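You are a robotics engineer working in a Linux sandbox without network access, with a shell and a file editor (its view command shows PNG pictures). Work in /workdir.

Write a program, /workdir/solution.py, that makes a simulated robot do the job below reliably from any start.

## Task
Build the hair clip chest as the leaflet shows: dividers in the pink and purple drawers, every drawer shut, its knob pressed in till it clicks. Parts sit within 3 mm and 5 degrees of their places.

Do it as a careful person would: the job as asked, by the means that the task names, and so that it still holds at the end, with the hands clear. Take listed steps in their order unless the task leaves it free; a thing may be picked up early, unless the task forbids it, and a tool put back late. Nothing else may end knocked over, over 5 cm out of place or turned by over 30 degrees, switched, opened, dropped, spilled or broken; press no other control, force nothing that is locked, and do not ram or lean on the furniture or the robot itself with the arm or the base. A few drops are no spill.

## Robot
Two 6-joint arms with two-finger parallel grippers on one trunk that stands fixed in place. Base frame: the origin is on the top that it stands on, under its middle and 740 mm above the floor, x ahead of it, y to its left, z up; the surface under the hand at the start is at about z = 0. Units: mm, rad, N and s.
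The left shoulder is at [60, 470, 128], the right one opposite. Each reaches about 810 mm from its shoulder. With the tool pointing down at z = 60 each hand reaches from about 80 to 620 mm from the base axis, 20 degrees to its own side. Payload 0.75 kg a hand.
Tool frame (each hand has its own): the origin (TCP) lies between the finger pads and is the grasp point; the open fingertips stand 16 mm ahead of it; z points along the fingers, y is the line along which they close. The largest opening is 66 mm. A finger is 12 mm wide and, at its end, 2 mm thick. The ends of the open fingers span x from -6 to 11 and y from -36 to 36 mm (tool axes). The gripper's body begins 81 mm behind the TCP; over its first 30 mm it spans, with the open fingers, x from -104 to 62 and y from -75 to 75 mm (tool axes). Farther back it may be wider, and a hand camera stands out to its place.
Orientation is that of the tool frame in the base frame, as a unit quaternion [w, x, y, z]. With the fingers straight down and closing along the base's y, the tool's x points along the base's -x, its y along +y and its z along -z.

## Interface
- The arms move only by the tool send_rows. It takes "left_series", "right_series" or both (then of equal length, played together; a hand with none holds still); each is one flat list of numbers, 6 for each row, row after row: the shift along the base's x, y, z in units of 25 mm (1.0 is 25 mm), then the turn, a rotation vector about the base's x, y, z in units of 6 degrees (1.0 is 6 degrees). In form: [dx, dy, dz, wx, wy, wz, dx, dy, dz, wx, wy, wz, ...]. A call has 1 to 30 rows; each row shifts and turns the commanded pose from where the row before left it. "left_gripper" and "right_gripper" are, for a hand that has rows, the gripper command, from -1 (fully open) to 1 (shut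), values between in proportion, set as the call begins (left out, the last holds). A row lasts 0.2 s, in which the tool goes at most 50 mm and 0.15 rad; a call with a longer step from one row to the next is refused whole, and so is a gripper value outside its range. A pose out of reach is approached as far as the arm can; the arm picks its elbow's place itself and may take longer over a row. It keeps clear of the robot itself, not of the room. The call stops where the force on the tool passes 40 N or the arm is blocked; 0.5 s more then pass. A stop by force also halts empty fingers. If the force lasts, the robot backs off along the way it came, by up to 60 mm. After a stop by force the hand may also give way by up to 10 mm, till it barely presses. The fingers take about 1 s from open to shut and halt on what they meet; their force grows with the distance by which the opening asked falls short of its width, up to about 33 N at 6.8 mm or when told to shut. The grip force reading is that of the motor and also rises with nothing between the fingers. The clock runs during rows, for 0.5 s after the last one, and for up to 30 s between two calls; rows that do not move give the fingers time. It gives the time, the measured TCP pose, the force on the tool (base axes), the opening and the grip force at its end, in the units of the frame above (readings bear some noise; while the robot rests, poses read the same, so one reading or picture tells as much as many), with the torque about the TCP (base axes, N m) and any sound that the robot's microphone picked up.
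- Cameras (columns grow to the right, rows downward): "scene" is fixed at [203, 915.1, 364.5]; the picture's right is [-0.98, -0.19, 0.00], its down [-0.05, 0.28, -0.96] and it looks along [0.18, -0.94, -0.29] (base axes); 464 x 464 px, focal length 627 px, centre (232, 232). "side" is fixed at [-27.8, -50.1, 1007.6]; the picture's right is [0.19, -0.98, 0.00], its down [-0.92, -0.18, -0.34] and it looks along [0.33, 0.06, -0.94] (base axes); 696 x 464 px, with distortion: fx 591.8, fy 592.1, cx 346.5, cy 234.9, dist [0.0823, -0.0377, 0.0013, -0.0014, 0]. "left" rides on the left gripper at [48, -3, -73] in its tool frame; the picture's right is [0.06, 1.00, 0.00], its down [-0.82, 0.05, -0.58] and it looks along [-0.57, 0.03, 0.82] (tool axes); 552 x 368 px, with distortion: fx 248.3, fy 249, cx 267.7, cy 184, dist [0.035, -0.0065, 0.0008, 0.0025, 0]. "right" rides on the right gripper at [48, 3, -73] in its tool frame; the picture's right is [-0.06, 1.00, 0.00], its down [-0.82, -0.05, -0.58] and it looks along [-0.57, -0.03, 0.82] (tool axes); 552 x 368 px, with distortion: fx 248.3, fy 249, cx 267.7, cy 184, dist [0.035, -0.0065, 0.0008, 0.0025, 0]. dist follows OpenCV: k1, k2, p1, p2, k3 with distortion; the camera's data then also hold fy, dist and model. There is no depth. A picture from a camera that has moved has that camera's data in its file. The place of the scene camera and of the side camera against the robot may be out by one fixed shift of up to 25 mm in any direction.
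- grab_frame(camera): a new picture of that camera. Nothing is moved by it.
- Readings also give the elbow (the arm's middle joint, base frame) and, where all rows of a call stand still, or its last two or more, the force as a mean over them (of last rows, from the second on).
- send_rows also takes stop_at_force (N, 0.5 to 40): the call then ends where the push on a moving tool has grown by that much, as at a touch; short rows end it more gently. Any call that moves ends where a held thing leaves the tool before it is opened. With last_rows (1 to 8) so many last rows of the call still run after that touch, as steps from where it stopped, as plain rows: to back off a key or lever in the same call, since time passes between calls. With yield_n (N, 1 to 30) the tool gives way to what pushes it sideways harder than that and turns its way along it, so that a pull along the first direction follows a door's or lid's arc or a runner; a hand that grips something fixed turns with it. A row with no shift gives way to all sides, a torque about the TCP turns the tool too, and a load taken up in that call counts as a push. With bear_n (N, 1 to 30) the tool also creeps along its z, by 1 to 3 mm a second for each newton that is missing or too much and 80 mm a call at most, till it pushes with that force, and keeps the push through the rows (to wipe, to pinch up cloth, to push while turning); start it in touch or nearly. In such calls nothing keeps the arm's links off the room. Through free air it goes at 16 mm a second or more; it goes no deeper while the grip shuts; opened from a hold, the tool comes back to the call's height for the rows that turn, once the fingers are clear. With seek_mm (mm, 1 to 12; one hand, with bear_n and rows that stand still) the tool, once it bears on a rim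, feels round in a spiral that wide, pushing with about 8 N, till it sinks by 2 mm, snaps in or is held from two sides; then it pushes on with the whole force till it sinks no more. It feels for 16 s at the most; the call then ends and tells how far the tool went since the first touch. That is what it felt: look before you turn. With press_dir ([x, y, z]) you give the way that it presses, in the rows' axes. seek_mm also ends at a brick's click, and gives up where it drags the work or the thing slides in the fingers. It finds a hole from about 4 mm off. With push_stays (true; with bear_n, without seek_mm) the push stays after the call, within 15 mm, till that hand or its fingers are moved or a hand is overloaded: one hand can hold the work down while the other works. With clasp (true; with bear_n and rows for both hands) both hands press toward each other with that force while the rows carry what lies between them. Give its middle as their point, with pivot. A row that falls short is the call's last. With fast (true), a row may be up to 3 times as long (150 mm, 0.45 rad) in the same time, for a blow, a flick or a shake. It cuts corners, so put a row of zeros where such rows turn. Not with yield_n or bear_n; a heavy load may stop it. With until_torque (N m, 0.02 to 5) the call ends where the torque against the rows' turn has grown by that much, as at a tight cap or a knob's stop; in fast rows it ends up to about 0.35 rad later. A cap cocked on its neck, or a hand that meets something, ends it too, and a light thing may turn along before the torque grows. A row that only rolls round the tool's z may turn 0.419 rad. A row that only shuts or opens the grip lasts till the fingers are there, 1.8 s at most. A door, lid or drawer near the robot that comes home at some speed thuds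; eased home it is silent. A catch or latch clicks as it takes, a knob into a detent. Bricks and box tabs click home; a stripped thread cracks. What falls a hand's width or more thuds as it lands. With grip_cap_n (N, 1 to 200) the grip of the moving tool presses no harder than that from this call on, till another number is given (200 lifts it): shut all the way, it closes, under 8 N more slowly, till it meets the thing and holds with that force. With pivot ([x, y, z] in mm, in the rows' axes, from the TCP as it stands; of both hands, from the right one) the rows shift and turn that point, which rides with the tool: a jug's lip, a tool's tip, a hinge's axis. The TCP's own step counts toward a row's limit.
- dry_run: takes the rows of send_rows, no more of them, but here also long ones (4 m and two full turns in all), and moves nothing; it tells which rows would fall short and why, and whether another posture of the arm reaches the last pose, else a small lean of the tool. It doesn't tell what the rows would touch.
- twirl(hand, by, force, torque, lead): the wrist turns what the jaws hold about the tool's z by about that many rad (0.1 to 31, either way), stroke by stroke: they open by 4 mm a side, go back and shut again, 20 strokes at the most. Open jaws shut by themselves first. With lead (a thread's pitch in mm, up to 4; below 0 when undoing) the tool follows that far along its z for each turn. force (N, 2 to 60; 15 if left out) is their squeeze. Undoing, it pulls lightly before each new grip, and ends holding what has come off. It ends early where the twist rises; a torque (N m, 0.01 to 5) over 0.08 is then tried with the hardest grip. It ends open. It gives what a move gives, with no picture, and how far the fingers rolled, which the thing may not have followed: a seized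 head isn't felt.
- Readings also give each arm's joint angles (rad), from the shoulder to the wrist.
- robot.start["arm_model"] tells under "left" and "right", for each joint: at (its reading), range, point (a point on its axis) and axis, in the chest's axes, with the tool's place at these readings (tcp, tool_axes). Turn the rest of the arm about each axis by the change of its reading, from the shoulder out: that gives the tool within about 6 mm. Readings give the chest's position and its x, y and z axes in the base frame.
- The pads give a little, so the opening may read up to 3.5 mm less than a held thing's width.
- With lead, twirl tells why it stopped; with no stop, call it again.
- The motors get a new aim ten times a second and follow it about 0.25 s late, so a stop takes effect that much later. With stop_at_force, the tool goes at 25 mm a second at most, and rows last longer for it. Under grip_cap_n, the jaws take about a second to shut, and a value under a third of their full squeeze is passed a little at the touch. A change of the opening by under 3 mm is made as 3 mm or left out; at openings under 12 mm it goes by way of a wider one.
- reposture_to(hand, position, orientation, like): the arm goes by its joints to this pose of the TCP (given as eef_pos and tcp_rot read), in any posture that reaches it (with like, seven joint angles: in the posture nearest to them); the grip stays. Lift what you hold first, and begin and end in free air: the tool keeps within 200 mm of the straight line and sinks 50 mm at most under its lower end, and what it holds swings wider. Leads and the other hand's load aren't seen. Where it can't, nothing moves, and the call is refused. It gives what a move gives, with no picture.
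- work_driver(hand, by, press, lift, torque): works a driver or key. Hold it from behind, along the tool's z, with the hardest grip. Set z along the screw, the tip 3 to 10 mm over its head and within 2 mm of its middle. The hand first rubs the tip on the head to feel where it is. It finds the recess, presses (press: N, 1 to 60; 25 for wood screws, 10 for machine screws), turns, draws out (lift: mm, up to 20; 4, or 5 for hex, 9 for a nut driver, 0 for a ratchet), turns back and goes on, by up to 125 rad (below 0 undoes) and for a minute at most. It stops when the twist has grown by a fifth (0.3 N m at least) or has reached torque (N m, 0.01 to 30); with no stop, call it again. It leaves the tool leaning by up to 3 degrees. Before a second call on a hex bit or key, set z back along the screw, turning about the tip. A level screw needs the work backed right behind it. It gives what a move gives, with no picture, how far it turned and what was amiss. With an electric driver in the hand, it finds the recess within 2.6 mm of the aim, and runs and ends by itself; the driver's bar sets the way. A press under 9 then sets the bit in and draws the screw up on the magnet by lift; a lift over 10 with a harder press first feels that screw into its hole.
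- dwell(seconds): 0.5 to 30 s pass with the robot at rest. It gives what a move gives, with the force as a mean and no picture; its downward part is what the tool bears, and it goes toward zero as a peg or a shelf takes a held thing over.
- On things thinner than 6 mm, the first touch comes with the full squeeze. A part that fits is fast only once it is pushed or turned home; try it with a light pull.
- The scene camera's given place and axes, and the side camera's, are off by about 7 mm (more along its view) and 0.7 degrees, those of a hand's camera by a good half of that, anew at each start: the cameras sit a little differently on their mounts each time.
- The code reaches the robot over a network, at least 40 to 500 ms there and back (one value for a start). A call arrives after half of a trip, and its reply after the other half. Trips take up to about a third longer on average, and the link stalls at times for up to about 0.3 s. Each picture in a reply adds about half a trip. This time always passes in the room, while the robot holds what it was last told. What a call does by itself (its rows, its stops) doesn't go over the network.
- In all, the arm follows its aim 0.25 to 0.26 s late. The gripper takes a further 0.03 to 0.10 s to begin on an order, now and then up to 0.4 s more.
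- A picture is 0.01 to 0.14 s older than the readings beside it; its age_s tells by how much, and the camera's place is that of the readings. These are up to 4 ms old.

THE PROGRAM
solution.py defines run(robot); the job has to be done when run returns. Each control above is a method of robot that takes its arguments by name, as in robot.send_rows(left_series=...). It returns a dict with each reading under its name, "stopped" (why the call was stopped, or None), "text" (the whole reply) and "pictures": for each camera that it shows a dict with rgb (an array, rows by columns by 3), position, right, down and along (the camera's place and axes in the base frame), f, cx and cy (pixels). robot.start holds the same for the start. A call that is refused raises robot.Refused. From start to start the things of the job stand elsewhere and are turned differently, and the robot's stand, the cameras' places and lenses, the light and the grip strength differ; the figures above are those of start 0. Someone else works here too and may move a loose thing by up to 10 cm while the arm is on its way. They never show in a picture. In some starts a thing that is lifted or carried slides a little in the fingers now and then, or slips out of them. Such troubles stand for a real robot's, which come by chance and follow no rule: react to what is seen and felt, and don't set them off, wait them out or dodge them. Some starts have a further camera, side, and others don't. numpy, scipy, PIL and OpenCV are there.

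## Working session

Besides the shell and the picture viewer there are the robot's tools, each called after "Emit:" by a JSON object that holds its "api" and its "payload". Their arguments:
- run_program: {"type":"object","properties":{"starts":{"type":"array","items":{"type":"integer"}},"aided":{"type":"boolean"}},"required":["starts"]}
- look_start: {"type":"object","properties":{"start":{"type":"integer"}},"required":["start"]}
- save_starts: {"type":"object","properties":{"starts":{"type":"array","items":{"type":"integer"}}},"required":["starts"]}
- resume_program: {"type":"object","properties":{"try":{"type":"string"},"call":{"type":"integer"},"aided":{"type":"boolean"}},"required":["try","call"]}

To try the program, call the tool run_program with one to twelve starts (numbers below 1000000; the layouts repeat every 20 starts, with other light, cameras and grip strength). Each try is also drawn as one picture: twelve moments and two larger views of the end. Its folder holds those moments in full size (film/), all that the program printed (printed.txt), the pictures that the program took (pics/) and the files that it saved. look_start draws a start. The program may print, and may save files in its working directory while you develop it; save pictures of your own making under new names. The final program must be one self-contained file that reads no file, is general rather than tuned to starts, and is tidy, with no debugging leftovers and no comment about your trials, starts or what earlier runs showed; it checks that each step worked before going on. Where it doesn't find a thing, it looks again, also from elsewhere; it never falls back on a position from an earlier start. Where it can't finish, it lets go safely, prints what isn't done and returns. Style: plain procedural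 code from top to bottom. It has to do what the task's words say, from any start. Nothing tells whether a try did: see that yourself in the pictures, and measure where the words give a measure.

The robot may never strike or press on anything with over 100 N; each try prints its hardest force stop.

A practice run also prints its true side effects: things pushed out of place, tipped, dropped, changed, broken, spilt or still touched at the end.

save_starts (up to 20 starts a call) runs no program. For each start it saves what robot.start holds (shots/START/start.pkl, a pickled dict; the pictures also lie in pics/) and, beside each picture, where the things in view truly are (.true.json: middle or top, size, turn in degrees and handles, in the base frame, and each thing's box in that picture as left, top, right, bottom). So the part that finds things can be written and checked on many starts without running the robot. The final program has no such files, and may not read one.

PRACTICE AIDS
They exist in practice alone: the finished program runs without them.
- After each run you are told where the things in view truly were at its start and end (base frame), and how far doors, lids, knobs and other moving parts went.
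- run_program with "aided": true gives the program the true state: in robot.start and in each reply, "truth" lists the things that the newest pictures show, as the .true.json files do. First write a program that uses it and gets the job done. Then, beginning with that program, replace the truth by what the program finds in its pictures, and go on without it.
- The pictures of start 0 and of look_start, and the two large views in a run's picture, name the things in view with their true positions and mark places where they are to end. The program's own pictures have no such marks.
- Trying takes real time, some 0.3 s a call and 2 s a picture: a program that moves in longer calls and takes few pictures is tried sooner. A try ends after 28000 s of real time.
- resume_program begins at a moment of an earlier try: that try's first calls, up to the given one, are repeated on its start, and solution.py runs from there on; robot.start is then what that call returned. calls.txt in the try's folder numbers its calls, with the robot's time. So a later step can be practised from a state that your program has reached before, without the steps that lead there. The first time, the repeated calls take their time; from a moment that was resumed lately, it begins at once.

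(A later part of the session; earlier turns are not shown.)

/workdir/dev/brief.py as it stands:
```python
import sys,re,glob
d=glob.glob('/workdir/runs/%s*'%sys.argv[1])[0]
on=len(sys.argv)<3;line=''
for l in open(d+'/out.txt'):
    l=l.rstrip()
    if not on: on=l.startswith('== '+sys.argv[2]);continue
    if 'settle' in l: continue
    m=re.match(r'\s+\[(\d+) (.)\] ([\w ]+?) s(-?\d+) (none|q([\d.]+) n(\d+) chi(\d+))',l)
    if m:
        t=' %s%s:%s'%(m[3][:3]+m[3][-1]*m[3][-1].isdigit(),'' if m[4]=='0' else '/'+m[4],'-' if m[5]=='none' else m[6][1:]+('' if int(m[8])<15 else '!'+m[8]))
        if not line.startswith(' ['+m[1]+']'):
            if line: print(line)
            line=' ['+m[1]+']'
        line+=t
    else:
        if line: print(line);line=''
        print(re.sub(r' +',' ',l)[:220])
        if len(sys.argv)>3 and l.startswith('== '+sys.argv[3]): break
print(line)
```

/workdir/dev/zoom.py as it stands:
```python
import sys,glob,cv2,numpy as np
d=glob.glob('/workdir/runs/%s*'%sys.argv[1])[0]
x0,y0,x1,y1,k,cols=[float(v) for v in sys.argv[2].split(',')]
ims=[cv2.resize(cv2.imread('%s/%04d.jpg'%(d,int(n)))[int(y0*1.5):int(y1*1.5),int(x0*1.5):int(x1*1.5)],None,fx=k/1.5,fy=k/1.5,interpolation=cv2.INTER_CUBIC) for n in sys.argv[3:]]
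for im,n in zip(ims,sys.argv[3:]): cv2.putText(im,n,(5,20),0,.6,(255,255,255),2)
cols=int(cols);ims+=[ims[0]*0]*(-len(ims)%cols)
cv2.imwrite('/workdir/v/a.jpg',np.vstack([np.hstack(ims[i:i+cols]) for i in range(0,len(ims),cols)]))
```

```bash
cd /workdir && python3 dev/brief.py 029_start10 27 | cut -c1-170 | grep -v "^ push" | head -120; python3 -c "
import json
for s in (0,17):
  print([(t['name'],t['centre'],t['size']) for t in json.load(open('/workdir/shots/%d/pics/000_scene.true.json'%s))['things'] if not any(k in t['name'] for k in ('chest','drawer'))])"
```

```text
 [557] top:.94
 held [ 8.75 -2.41 2.59 0. 0.01 -0.01] [0.9, 3.1, 19.2]
 [563] kno1/-1:.94 kno2/-1:.93 kno3/-1:.87 kno4/-1:.92 kno5/-1:.88
 [566] kno1:.89
 [569] kno1:.86
 pick miss knob 1 [-1.02 0.57 -0.51 -0.23 -0.1 0.17]
 [581] pur2:.83
 [583] pur2:.85
 before [0.38 0.97 4.43] [ 0.05 -0.06 0.21]
 pressed [-0.15 0.11 -4.36]
 TEXT 591 heard: snap
== 28 put_knob knob 1 at call 593 t=1168 cpu=43
 [595] pur2:.86 pur2/3:- pur2/9:- kno1:.78
 end [False, True] [ -0.01 -41.06 17.14]
== 29 check_knob None at call 596 t=1173 cpu=43
 [600] kno2/-1:.90 kno3/-1:.86 kno4/-1:.94 kno5/-1:.91 kno6/-1:.91
 [603] kno6:.91
 [606] kno6:.93
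 pick miss knob 6 [-0.13 0.3 -0.15 0.16 0.11 0.25]
 [614] pur1:.84
 [616] pur1:.81
 before [-0.24 2.24 2.75] [ 0.23 -0.01 0.36]
 pressed [-0.09 0.1 -5.12]
 TEXT 624 heard: snap
== 30 put_knob knob 6 at call 626 t=1241 cpu=46
 [628] pur1:.51 pur1/3:.66 kno6:.86
 end [True, True] [ -0.14 -41.39 16.95]
== 31 check_knob None at call 629 t=1246 cpu=46
 [633] kno2/-1:.93 kno3/-1:.92 kno4/-1:.90 kno5/-1:.93
 [636] kno3:.89
 [639] kno3:.88
 pick miss knob 3 [-0.24 -0.35 0.75 -0.13 0.18 0.35]
 [646] gre2:.57 gre2/3:.57 gre2/9:.57
 [648] gre2:.62 gre2/3:.59 gre2/9:.59
 before [-0.15 0.05 2.29] [0.01 0.2 0.03]
 pressed [1.74 1.09 0.12]
 [654] gre2:.48 gre2/3:.49 gre2/9:.49
 before [-1.03 1.81 2.43] [0.17 0.41 0.71]
 TEXT 661 heard: snap
 pressed [-1.41 0.57 -4.92]
== 32 put_knob knob 3 at call 663 t=1318 cpu=49
 [665] gre2:.56 gre2/3:.88 gre2/9:.87!29 kno3:.90
 end [True, True] [ -0.01 -41.06 17.15]
== 33 check_knob None at call 666 t=1323 cpu=50
 [670] kno2/-1:.90 kno4/-1:.91 kno5/-1:.91
 [672] kno4:.88
 [675] kno4:.85
 pick miss knob 4 [ 0.13 -0.4 0.31 0.37 -0.07 -0.34]
 [684] gre1:.53 gre1/3:.58 gre1/9:.56
 [686] gre1:.87
 before [ 0.04 -0.15 2.64] [-0.07 0.05 0.06]
 pressed [0.65 4.46 0.29]
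 [693] gre1:.47 gre1/3:.47 gre1/9:.47
 before [-0.36 0.19 2.14] [-0.23 -0.16 0.01]
 pressed [-0.15 0.63 -2.21]
 [702] gre1:.65 gre1/3:.65
 before [-0.72 1.68 2.04] [0.23 0.15 0.27]
 pressed [ 2.55 1.1 -0.61]
 [711] gre1:.89
 before [-0.49 -0.88 1.55] [-0.17 -0.1 -0.1 ]
 pressed [ 1.67 1.61 -0.05]
 [720] gre1:.49 gre1/3:.52 gre1/9:.53
 before [ 1.25 -2.9 3.93] [ 0.01 -0.11 -0.37]
TROUBLE knob 4 does not go in
 [736] kno2/-1:.95 kno4/-1:.91 kno5/-1:.88
 [739] kno2:.84
 [742] kno2:.90
 pick miss knob 2 [-0.2 -0.31 0.55 0.07 0.11 -0.24]
 [749] gre1:.65 gre1/3:.65
 [751] gre1:.54 gre1/3:.53 gre1/9:.53
 before [-0.32 -0.15 2.48] [0.04 0.25 0.91]
 pressed [ 0.99 4.81 -0.55]
 [760] gre1:.46 gre1/3:.65 gre1/9:.67
 before [-1.88 1.94 1.63] [-0.12 0.29 0.8 ]
 TEXT 767 heard: snap
 pressed [-0.67 1.25 -5.24]
== 34 put_knob knob 2 at call 769 t=1535 cpu=56
 [771] gre1:.57 gre1/3:.58 gre1/9:.75!30 kno2:.93
 end [True, True] [ 0.19 -41.31 17.14]
== 35 check_knob None at call 772 t=1540 cpu=56
 [776] kno4/-1:.92 kno5/-1:.92
 [779] kno4:.93
 [782] kno4:.94
 pick miss knob 4 [ 0.46 -0.48 0.13 -0.34 0.39 0.16]
 [789] pin2:.86
 [791] pin2:.92
 before [-0.24 1.03 2.9 ] [ 0.26 -0.23 0.31]
 pressed [ 2.75 -0.06 -1.35]
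 [800] pin2:.92!25
 moved pink 2 0
 before [ 1.4 -1.23 3.06] [-0.32 -0.05 -0.23]
 pressed [ 2.9 1.99 -0.32]
 [809] pin2:.53 pin2/3:.54 pin2/9:.53
 before [ 1.54 -0.55 2.88] [ 0.19 -0.24 0.08]
 pressed [ 2.22 4.27 -0.53]
 [818] pin2:.48 pin2/3:.46 pin2/9:.46
 before [-0.71 -0.01 2.26] [-0.15 0.41 0.12]
 pressed [ 0.79 2.73 -0.78]
 [826] pin2:.60 pin2/3:.56 pin2/9:.44
 before [ 0.79 -0.57 2.42] [ 0.19 -0.03 -0.13]
 pressed [ 0.63 2.5 -0.74]
 [835] pin2:.49 pin2/3:.52 pin2/9:.51
 before [-0.83 -0.43 1.44] [-0.3 0.24 0.56]
 pressed [ 0.34 0.24 -4.39]
 TEXT 844 heard: snap
== 36 put_knob knob 4 at call 846 t=1671 cpu=59
 [848] pin2:.79 pin2/3:.79!16 pin2/9:.82!17 kno4:.67
 end [False, True] [ 0.07 -41.07 17.19]
== 37 check_knob None at call 849 t=1677 cpu=59
 [853] kno5/-1:.66
 [856] kno5:.91
 [859] kno5:.81
 pick miss knob 5 [-1.92 -0.16 0.39 0.23 -0.62 0.17]
 [870] pin1:.41 pin1/3:.41!24 pin1/9:.44!25
TROUBLE pink 1 is not where it was
 [881] kno5/-1:.75
 [884] kno5:.90
 [887] kno5:.72
 pick miss knob 5 [-1.81 -0.36 0.37 0.41 -0.69 -0.08]
 [898] pin1:.47 pin1/3:.48!29 pin1/9:.50!29
[]
[]
```

```bash
cd /workdir && python3 dev/zoom.py 029_start10 120,0,440,240,1.35,3 583 648 686 693 809 870 595 665 848
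```

```text
(no output)
```

View /workdir/v/a.jpg

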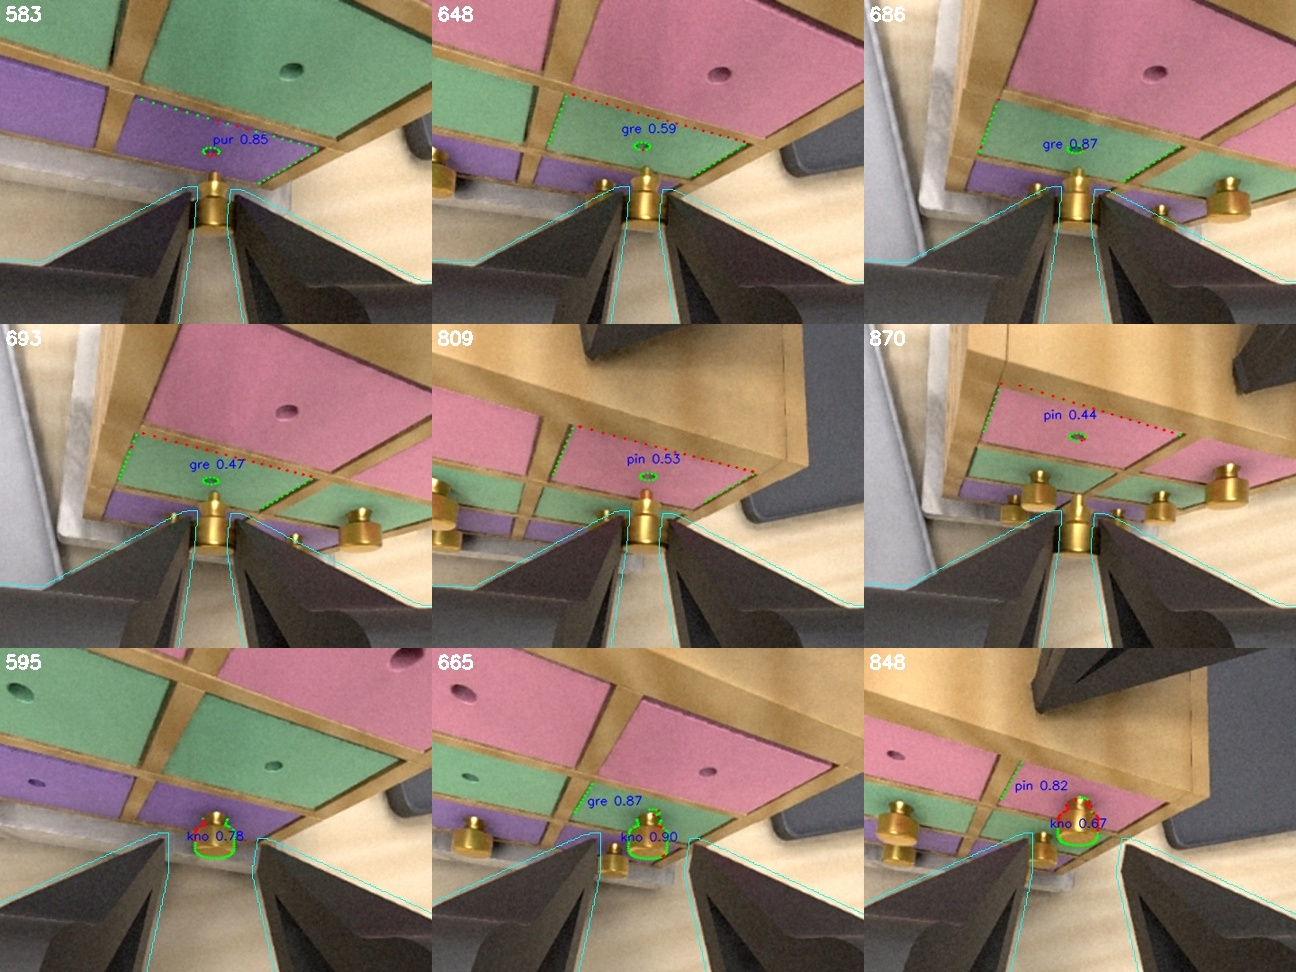

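```bash
cd /workdir && for s in 0 9; do python3 dev/brief.py 029_start$s 27 | cut -c1-110 | grep -E "before|pressed|snap|^==.*put_knob|TROUBLE|\] (pur|gre|pin)[0-9]:[^k]*$" | tr '\n' ' ' | sed 's/ == /\n== /g; s/ TEXT [0-9]* heard://g; s/before/B/g; s/pressed/P/g; s/ \[[0-9]*\] / /g'; echo; done;  python3 dev/brief.py 029_start9 | awk '/== 21 /{f=1} /== 25 /{f=0} f' | cut -c1-110 | head -60
```

```text
 pur2:.88  pur2:.80  B [ 0.1 -0.43 2.13] [0. 0.02 0.09]  P [-0.97 0.59 -3.78]  snap
== 28 put_knob knob 2 at call 598 t=1068 cpu=42  pur1:.92  pur1:.86  B [0.02 0.07 2.94] [-0.22 -0.26 -0.42]  P [-1.27 4.11 -0.22]  pur1:.63 pur1/3:.62 pur1/9:.65  B [-0.68 0.56 1.98] [ 0.07 -0.04 -0.12]  P [-1.03 0.36 -3.61]  snap
== 30 put_knob knob 6 at call 638 t=1143 cpu=45  gre1:.89  gre1:.88  B [ 0.19 -0.11 2.29] [ 0.04 -0.06 0.56]  P [-0.11 2.58 0.17]  gre1:.86  B [0.14 0.21 2.15] [ 0.04 0.04 -0.23]  P [-0.18 0.55 -3.42]  gre1:.93  B [2.15 0.6 2.21] [0.22 0.05 0.1 ]  P [2.74 0.32 0.13]  gre1:.81  B [-0.56 0.22 2.8 ] [ 0.08 -0.03 0.13]  P [-0.91 0.03 -3.34]  gre1:.51!15 gre1/3:.55 gre1/9:.82!615  B [-0.1 0.85 2.02] [-0. 0.06 0.37]  P [-0.3 0.86 -7.1 ]  snap
== 32 put_knob knob 3 at call 701 t=1248 cpu=48  gre2:.91  gre2:.89  B [-0.33 1.08 1.71] [0.14 0.16 0.19]  P [-0.64 0.63 -4.23]  snap
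== 34 put_knob knob 5 at call 733 t=1310 cpu=50  pin2:.92  pin2:.92  B [ 0.01 -0.25 2.19] [-0.12 -0.2 -0.27]  P [-0.63 0.77 -4.2 ]  snap
== 36 put_knob knob 1 at call 765 t=1370 cpu=52  pin1:.92  pin1:.94  B [0.08 0.1 2.9 ] [ 0.08 -0.33 -0.2 ]  P [-0.43 1.74 -4.39]  snap
== 38 put_knob knob 4 at call 793 t=1428 cpu=54 
 pur2:.78  pur2:.63 pur2/3:.66  B [ 0.32 -0.51 3.84] [ 0.07 -0.27 -0.22]  P [-2.5 -0.48 -3.61]  snap
== 28 put_knob knob 3 at call 569 t=1034 cpu=39  pur1:.79  pur1:.77  B [-0.34 1.39 1.25] [-0.18 0.07 0.86]  P [ 0.26 0.62 -1.55]  pur1:.55 pur1/3:.55 pur1/9:.56  B [-0.17 -1.63 3.93] [-0.19 0.15 0.04]  P [-0.3 0.77 -0.87]  pur1:.57 pur1/3:.49!26 pur1/9:.47!29  B [ 0.8 -0.36 2.13] [-0.01 -0.18 -0.6 ]  P [ 1.78 2.35 -0.18]  pur1:.59 pur1/3:.58 pur1/9:.59  B [-0.25 -0.49 2.99] [ 0.16 -0. -0.18]  P [-1.44 -1.06 -3.32]  pur1:.47!32 pur1/3:.82!565  B [-0.41 2.09 3.2 ] [-0.04 -0.1 0.2 ]  P [ -1.01 0.49 -10.92]  snap
== 30 put_knob knob 4 at call 637 t=1150 cpu=43  gre1:.78  gre1:.74  B [ 0.02 -0.28 2.78] [-0.13 -0.04 0.01]  P [-1.1 0.55 -3.7 ]  snap
== 32 put_knob knob 6 at call 667 t=1214 cpu=46  gre2:.63 gre2/3:.63 gre2/9:.63  gre2:.60 gre2/3:.59 gre2/9:.59  B [-0.1 0.08 1.92] [-0.29 0.1 0.31]  P [-0.3 -0.16 -3.37]  gre2:.42 gre2/3:.78!262  B [ 0.21 -1. 1.71] [ 0.07 -0.15 -0.26]  P [ 0.03 -0.51 -6.78]  snap
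== 34 put_knob knob 1 at call 711 t=1293 cpu=49  pin2:.89  pin2:.94  B [ 0.69 -0.82 2.45] [-0.05 -0.14 -0.17]  P [ 1.59 0.48 -5.6 ]  snap
== 36 put_knob knob 5 at call 748 t=1359 cpu=51  pin1:.90  pin1:.91  B [-0.11 0.2 2.56] [ 0.42 0.12 -0.21]  P [-0.05 2.67 -0.45]  pin1:.54!16 pin1/3:.54!17 pin1/9:.54!17  B [ 0.32 -0.1 3.83] [ 0.03 0.01 -0.11]  P [ 0.8 -0.38 -4.39]  snap
== 38 put_knob knob 2 at call 792 t=1431 cpu=52 
== 21 shut_drawer None at call 423 t=767 cpu=32
 [426] div3/-1:.91 div4/-1:.91
 [428] div4:.96!15
 [431] div4:.94
 pick miss divider 4 [-0.33 -0.68 0.32 -0.11 -0.12 0.17]
 [438] tie2:.88 pin1:.86 div4:.91
 [440] tie2:.87 pin1:.84 div4:.91
 before [ 0.32 -0.16 1.12] [0.03 0.13 0.02]
 pressed [-0.05 -0.27 -4.06]
 [447] pin1:.85 div4:.92
 before [ 0.38 -0.04 2.28] [0.07 0.06 0.1 ]
 pressed [-0.99 -0.06 -4.32]
 in [-1.69 -1.03 13.55]
== 22 put_divider divider 4 at call 452 t=817 cpu=33
 [454] tie2:.81 pin1:.83!48
 moved pink 1 0
 [454] div4:.89
 end True [-0.19 1.41 -4.06] [-0.94 -0.83 -0.29]
== 23 seat_divider None at call 454 t=818 cpu=33
 [457] div3/-1:.96
 [459] div3:.96
 [462] div3:.91
 pick miss divider 3 [ 0.51 -0.57 0.03 0.38 0.11 0.02]
 [471] tie2:.84 pin2:.79 div3:.90
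 [473] tie2:.79 pin2:.70 div3:.88
 before [-0.28 -0.23 0.96] [-0.14 0.3 0.07]
 pressed [ 0.5 0.37 -0.57]
 [481] tie2:.79 pin2:.72 div3:.88
 before [ 0.22 -1.12 2.12] [-0.03 -0.37 0.32]
 pressed [ 0.48 -0.39 -2.82]
 [488] pin2:.76 div3:.86
 before [-0.13 -0.77 2.03] [ 0.23 0.23 -0.21]
 pressed [ 0.84 -0.42 -4.08]
 in [ 0.65 0.19 15.17]
== 24 put_divider divider 3 at call 496 t=892 cpu=35
 [498] tie2:.85 pin2:.86 div3:.92
 end True [-1.63 0.45 0.02] [-0.53 -0.13 -0.31]
```

```bash
cd /workdir && wc -l src/* dev/*.py dev/mk.sh && cat dev/mk.sh && cat src/a_geo.py src/b_arm.py
```

```text
    83 src/a_geo.py
   267 src/b_arm.py
    96 src/c_model.py
   261 src/d_vis.py
   329 src/e_filter.py
   281 src/f_hands.py
   319 src/g_steps.py
     8 dev/an2.py
    15 dev/an3.py
    15 dev/an4.py
    26 dev/an5.py
    12 dev/an_move.py
    19 dev/brief.py
    45 dev/bund.py
    15 dev/cal1.py
    50 dev/cal2.py
    12 dev/col1.py
    73 dev/dbg.py
    25 dev/fing1.py
    60 dev/fing2.py
    12 dev/fing3.py
    20 dev/fit1.py
    54 dev/fit2.py
    31 dev/fr1.py
    15 dev/fr2.py
    16 dev/fr3.py
    26 dev/fr4.py
    16 dev/fr5.py
    27 dev/fr6.py
    15 dev/k1.py
    16 dev/k2.py
    12 dev/k3.py
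     6 dev/lib.py
    21 dev/p1.py
     2 dev/p2.py
    16 dev/p3.py
    19 dev/plot.py
    36 dev/rect1.py
    16 dev/rib.py
    10 dev/s1.py
    25 dev/s2.py
    19 dev/s3.py
    10 dev/s4.py
    16 dev/s5.py
     6 dev/show.py
     7 dev/t.py
    27 dev/t_move.py
    31 dev/t_move2.py
    25 dev/tv1.py
   135 dev/v0.py
    27 dev/x1.py
    32 dev/x2.py
    21 dev/x3.py
    49 dev/x4.py
    30 dev/x5.py
     7 dev/zoom.py
     2 dev/mk.sh
  2866 total
#!/bin/bash
cd /workdir; cat src/[a-y]_*.py dev/dbg.py dev/$1.py > solution.py; python3 -m py_compile solution.py
"""Builds the hair clip chest in the order of its leaflet.

Every part has a model of its edges. The hand cameras fit these models, and one Kalman filter
keeps the parts' poses together with the errors of the arms' joints and the cameras' mounts.
Units are mm, rad and N unless a name says degrees; poses are 4 x 4 matrices.
"""
import cv2
import numpy as np
from scipy.spatial.transform import Rotation

X, Y, Z = np.eye(3)
DOWN = np.diag([-1.0, 1.0, -1.0, 1.0])
PAD = np.array([3.0, 0.0, 12.0])


class Trouble(Exception):
    """A step did not work out."""


# ---------------------------------------------------------------- geometry

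def pose(position=(0, 0, 0), turn=(0, 0, 0)):
    T = np.eye(4)
    T[:3, :3] = cv2.Rodrigues(np.array(turn, float))[0]
    T[:3, 3] = position
    return T


def shift(x=0.0, y=0.0, z=0.0):
    return pose((x, y, z))


def spin(axis, degrees):
    return pose(turn=axis * np.radians(degrees))


def inverse(T):
    out = np.eye(4)
    out[:3, :3] = T[:3, :3].T
    out[:3, 3] = -T[:3, :3].T @ T[:3, 3]
    return out


def carry(T, points):
    return np.asarray(points, float) @ T[:3, :3].T + T[:3, 3]


def turn_of(T):
    return Rotation.from_matrix(T[:3, :3]).as_rotvec()


def nudge(T, step):
    """T after a small shift and turn in its own axes."""
    return T @ pose(step[:3], step[3:])


def step_to(A, B):
    """The shift and turn, in A's axes, that take A to B."""
    D = inverse(A) @ B
    return np.r_[D[:3, 3], turn_of(D)]


def adjoint(T):
    A = np.zeros((6, 6))
    A[:3, :3] = A[3:, 3:] = T[:3, :3]
    A[:3, 3:] = np.cross(T[:3, 3], T[:3, :3].T).T
    return A


def heading(T):
    return np.degrees(np.arctan2(T[1, 0], T[0, 0]))


def wrap(degrees):
    return (degrees + 180) % 360 - 180


def unit(v):
    return v / (np.linalg.norm(v, axis=-1, keepdims=True) + 1e-12)


def norm(v):
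    return float(np.linalg.norm(v))


# ---------------------------------------------------------------- arms

JOINTS = [0, 1, 3, 4, 5, 6]
STIFFNESS = np.array([230.0, 280.0, 270.0, 48.0, 80.0, 10.0])
LOCAL_ERROR = 0.0013
arms = {}
sounds = []


def chain(hand, q):
    """The tool's pose, and the joints' axes and places, at the joint angles q."""
    arm = arms[hand]
    T = shift(z=arm["trunk"])
    axes, places = np.zeros((6, 3)), np.zeros((6, 3))
    for j in range(6):
        axes[j] = T[:3, :3] @ arm["axes"][j]
        places[j] = carry(T, arm["places"][j])
        joint = pose(turn=arm["axes"][j] * (q[j] - arm["home"][j]))
        joint[:3, 3] = arm["places"][j] - joint[:3, :3] @ arm["places"][j]
        T = T @ joint
    return T @ arm["tool"], axes, places


def jacobian(hand, q):
    """The tool's pose, and how the joints shift and turn it in its own axes."""
    T, axes, places = chain(hand, q)
    return T, np.r_[(np.cross(axes, T[:3, 3] - places) @ T[:3, :3]).T, (axes @ T[:3, :3]).T]


def weight_torque(hand, q):
    """Roughly what the arm's own weight puts on each joint, in N m."""
    T, axes, p = chain(hand, q)
    masses = [(1, 0.79, (p[1] + 2 * p[2]) / 3), (2, 0.32, (p[2] + p[3]) / 2), (3, 0.41, (p[3] + p[4]) / 2),
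              (4, 0.12, (p[4] + p[5]) / 2), (5, 0.7, carry(T, (-10, 0, -110)))]
    torque = np.zeros(6)
    for link, mass, middle in masses:
        torque[:link + 1] += mass * 0.00981 * (np.cross(middle - p, -Z) * axes).sum(1)[:link + 1]
    return torque


def local_share(hand, q):
    """How much of the joint error found at the last look still holds at q."""
    return 0.93 * np.exp(-norm(q - arms[hand]["looked"]) / 0.6)


def joint_error(hand, q):
    arm = arms[hand]
    return arm["offset"] + arm["flex"] * weight_torque(hand, q) + arm["local"] * local_share(hand, q)


def true_joints(hand):
    return arms[hand]["q"] + joint_error(hand, arms[hand]["q"])


def tool(hand):
    """Where the tool truly is, as far as the filter knows."""
    return chain(hand, true_joints(hand))[0]


def solve(hand, goal, q=None):
    """Joint angles that put the tool at goal (near q if given), or None."""
    if q is None:
        reach = carry(goal, (0, 0, -200)) - arms[hand]["places"][0]
        sign = arms[hand]["axes"][0][2]
        q = np.array([np.arctan2(reach[1], reach[0]) * sign, 0.1, 1.5, 0.0, 1.4, 0.0])
        across = inverse(chain(hand, q)[0]) @ goal
        roll = np.arctan2(across[1, 0] - across[0, 1], across[0, 0] + across[1, 1])
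        q[5] = roll * jacobian(hand, q)[1][5, 5]
    q = q.copy()
    for _ in range(40):
        T, J = jacobian(hand, q)
        step = np.linalg.lstsq(J, step_to(T, goal), rcond=1e-7)[0]
        q += step / max(1.0, np.abs(step).max() / 0.3)
        if np.abs(step).max() < 1e-5:
            q[5] = (q[5] + np.pi) % (2 * np.pi) - np.pi
            return q if norm(step_to(T, goal)) < 0.1 else None
    return None


def read_pose(reply, hand):
    w, x, y, z = reply[hand + "_tcp_rot"]
    return pose(reply[hand + "_eef_pos"], Rotation.from_quat([x, y, z, w]).as_rotvec())


def take_readings(reply):
    """Joins the coarse joint readings and the finer pose reading of each arm."""
    for hand, arm in arms.items():
        q = np.array(reply[hand + "_joint angles"])[JOINTS]
        T, J = jacobian(hand, q)
        weight = 1 / np.array([0.13] * 3 + [0.0008] * 3)
        A = np.r_[J * weight[:, None], np.eye(6) / 0.0006]
        b = np.r_[step_to(T, read_pose(reply, hand)) * weight, np.zeros(6)]
        arm["q"] = q + np.linalg.lstsq(A, b, rcond=None)[0]
        arm["width"] = reply[hand + "_width"]
    sounds.extend(line for line in reply["text"].split("\n") if line.startswith("heard"))


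def set_up_arms(start):
    for hand in ("left", "right"):
        model = start["arm_model"][hand]
        tip = pose(model["tcp"], turn_of(np.array(model["tool_axes"]).T))
        arms[hand] = dict(axes=unit(np.array(model["axis"])[JOINTS]), places=np.array(model["point"])[JOINTS],
                          home=np.array(model["at"])[JOINTS], limits=np.array(model["range"])[JOINTS],
                          tool=tip, trunk=round(start["chest position"][2]), offset=np.zeros(6), flex=np.zeros(6),
                          local=np.zeros(6), looked=np.zeros(6), trim=np.zeros(6), way_out=[], leaning=None)
    take_readings(start)


def friction(hand, q):
    """The middle and the half width of the lead that the command needs to move each joint."""
    load = weight_torque(hand, q)[1]
    middle = np.array([0, -0.002 - 0.003 * load, -0.0055, 0, -0.001, 0]) + arms[hand]["trim"]
    return middle, np.array([0.0025, 0.0085 + 0.0015 * abs(load), 0.0075, 0.0025, 0.004, 0.0025])


def send_rows(robot, hand, series, **options):
    """One call. A stop or a row that falls short leaves the command in doubt, and is trouble."""
    reply = robot.send_rows(**{hand + "_series": series}, **options)
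    take_readings(reply)
    if reply["stopped"] or "out of reach" in reply["text"]:
        arms[hand]["command"] = chain(hand, arms[hand]["q"])[0]
        raise Trouble(reply["stopped"] or "the arm fell short")
    return reply


def send(robot, hand, commands):
    """Sends joint commands as rows of tool steps. Returns the last reply."""
    arm = arms[hand]
    rows, last = [], arm["command"]
    for q in commands:
        T = chain(hand, q)[0]
        row = np.r_[(T[:3, 3] - last[:3, 3]) / 25, np.degrees(turn_of(T @ inverse(last))) / 6]
        pieces = int(max(norm(row[:3]) / 1.9, norm(row[3:]) / 1.35)) + 1
        rows += [row / pieces] * pieces
        last = T
    arm["command"] = last
    for first in range(0, len(rows), 30):
        series = [float(v) for v in np.ravel(rows[first:first + 30])]
        reply = send_rows(robot, hand, series)
    return reply


def drive(robot, hand, path, origin=None):
    """Follows a path of joint readings, leading each joint by its friction, and relaxes at the end.

    In free air, what is missed at the end trims the next command. A path from a given origin may touch things.
    """
    arm = arms[hand]
    commands, last = [], arm["q"] if origin is None else origin
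    for q in path:
        middle, half = friction(hand, q)
        sense = np.sign(q - last) * (np.abs(q - last) > 2e-4)
        last = np.where(sense != 0, q, last)
        commands.append(q + middle + sense * half)
    reply = send(robot, hand, commands + [commands[-1]] * 2 + [path[-1] + middle])
    if origin is None:
        arm["trim"] += 0.6 * np.clip(path[-1] - arm["q"], -0.01, 0.01) * (sense != 0)
    return reply


def inch(robot, hand, miss):
    """Makes up a small miss (tool axes) with waist, elbow and wrist. The command only shifts, which it does exactly."""
    arm = arms[hand]
    q, J = arm["q"], jacobian(hand, arm["q"])[1]
    moved, idle = [0, 2, 4], [1, 3, 5]
    step = np.zeros(6)
    step[moved] = np.linalg.solve(J[:3, moved].T @ J[:3, moved] + 900 * np.eye(3), J[:3, moved].T @ miss)
    sense = np.sign(step) * (np.abs(step) * np.linalg.norm(J[:3], axis=0) > 0.15)
    middle, half = friction(hand, q)
    now = solve(hand, arm["command"], q)
    commands = []
    for lead in (sense * half, sense * half, 0):
        change = q + step + middle + lead - now
        change[idle] = -np.linalg.solve(J[3:, idle].T @ J[3:, idle] + 0.01 * np.eye(3), J[3:, idle].T @ J[3:, moved] @ change[moved])
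        commands.append(now + change)
    send(robot, hand, commands)
    arm["trim"] += 0.8 * np.clip(q + step - arm["q"], -0.006, 0.006) * (sense != 0)


def readings_for(hand, q):
    """What the joints read when they truly stand at q."""
    return q - joint_error(hand, q - arms[hand]["offset"])


def line(hand, q, goals, pace):
    """True joint angles along straight lines from q through the goals, at most pace mm apart."""
    path = []
    for goal in goals:
        T = chain(hand, q)[0]
        turn = step_to(T, goal)[3:]
        count = int(max(norm(goal[:3, 3] - T[:3, 3]), norm(turn) * 250) / pace) + 1
        for f in np.arange(1, count + 1) / count:
            between = T @ pose(turn=turn * f)
            between[:3, 3] += (goal[:3, 3] - T[:3, 3]) * f
            q = solve(hand, between, q)
            if q is None:
                raise Trouble("a pose on the way is out of reach")
            path.append(q)
    return path


def move(robot, hand, *goals, pace=20.0):
    return drive(robot, hand, [readings_for(hand, q) for q in line(hand, true_joints(hand), goals, pace)])


def press(robot, hand, *goals, pace=2.0):
    """Aims at the goals in turn, from the first on. The soft joints give about 1 mm for each N."""
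    q = solve(hand, goals[0], true_joints(hand))
    if q is None:
        raise Trouble("a pose is out of reach")
    return drive(robot, hand, [readings_for(hand, p) for p in line(hand, q, goals[1:], pace)], readings_for(hand, q))


def bear(robot, hand, q, start, end):
    """With the tool resting on something at the readings q, changes its push (N, base axes) from start to end."""
    T, J = jacobian(hand, q)
    middle, half = friction(hand, q)
    forces = np.linspace(start, end, int(norm(end - start) / 2.5) + 2)[1:]
    leads = np.r_[forces, forces[-1:]] @ T[:3, :3] @ J[:3] / 1000 / STIFFNESS
    return send(robot, hand, q + middle + leads + np.clip(leads / 2, -half, half))


def strain(hand, *poses):
    """How near the poses bring the arm to its limits: 0 when at ease, infinite when out of reach."""
    total, limits = 0.0, arms[hand]["limits"]
    for T in poses:
        q = solve(hand, T)
        if q is None:
            return np.inf
        reading, elbow = readings_for(hand, q), chain(hand, q)[2][2]
        room = np.r_[reading - limits[:, 0], limits[:, 1] - reading, reading[2] - 0.45, reading[4] - 0.1, (elbow[1] + 505) / 100]
        if room.min() < 0.08:
            return np.inf
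        total += (np.maximum(0, 1 - room / 0.45) ** 2).sum()
    return total


def settle(robot, hand, goal, within=0.5, point=(0, 0, 0)):
    """Brings a point of the tool to where the goal has it."""
    for _ in range(5):
        miss = carry(inverse(tool(hand)) @ goal, point) - point
        log('    settle', miss)
        if norm(miss) < within:
            break
        if norm(miss) > 2.5 or norm(step_to(tool(hand), goal)[3:]) > 0.012:
            move(robot, hand, goal)
        else:
            inch(robot, hand, miss)


def set_grip(robot, hand, width):
    """Asks for an opening in mm, 0 for the full squeeze, and waits for the fingers."""
    if abs(arms[hand]["width"] - width) > 2:
        rows = 1 + int(abs(arms[hand]["width"] - width) / 16)
        send_rows(robot, hand, [0.0] * 6 * rows, **{hand + "_gripper": 1 - width / 33})


def take_command(robot, hand):
    """Gives the arm its present pose outright, so that its command is known from then on."""
    q = arms[hand]["q"]
    T = chain(hand, q + friction(hand, q)[0])[0]
    x, y, z, w = Rotation.from_matrix(T[:3, :3]).as_quat()
    take_readings(robot.reposture_to(hand=hand, position=T[:3, 3].tolist(), orientation=[w, x, y, z],
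                                     like=np.insert(q, 2, 0.0).tolist()))
    arms[hand]["command"] = T
```

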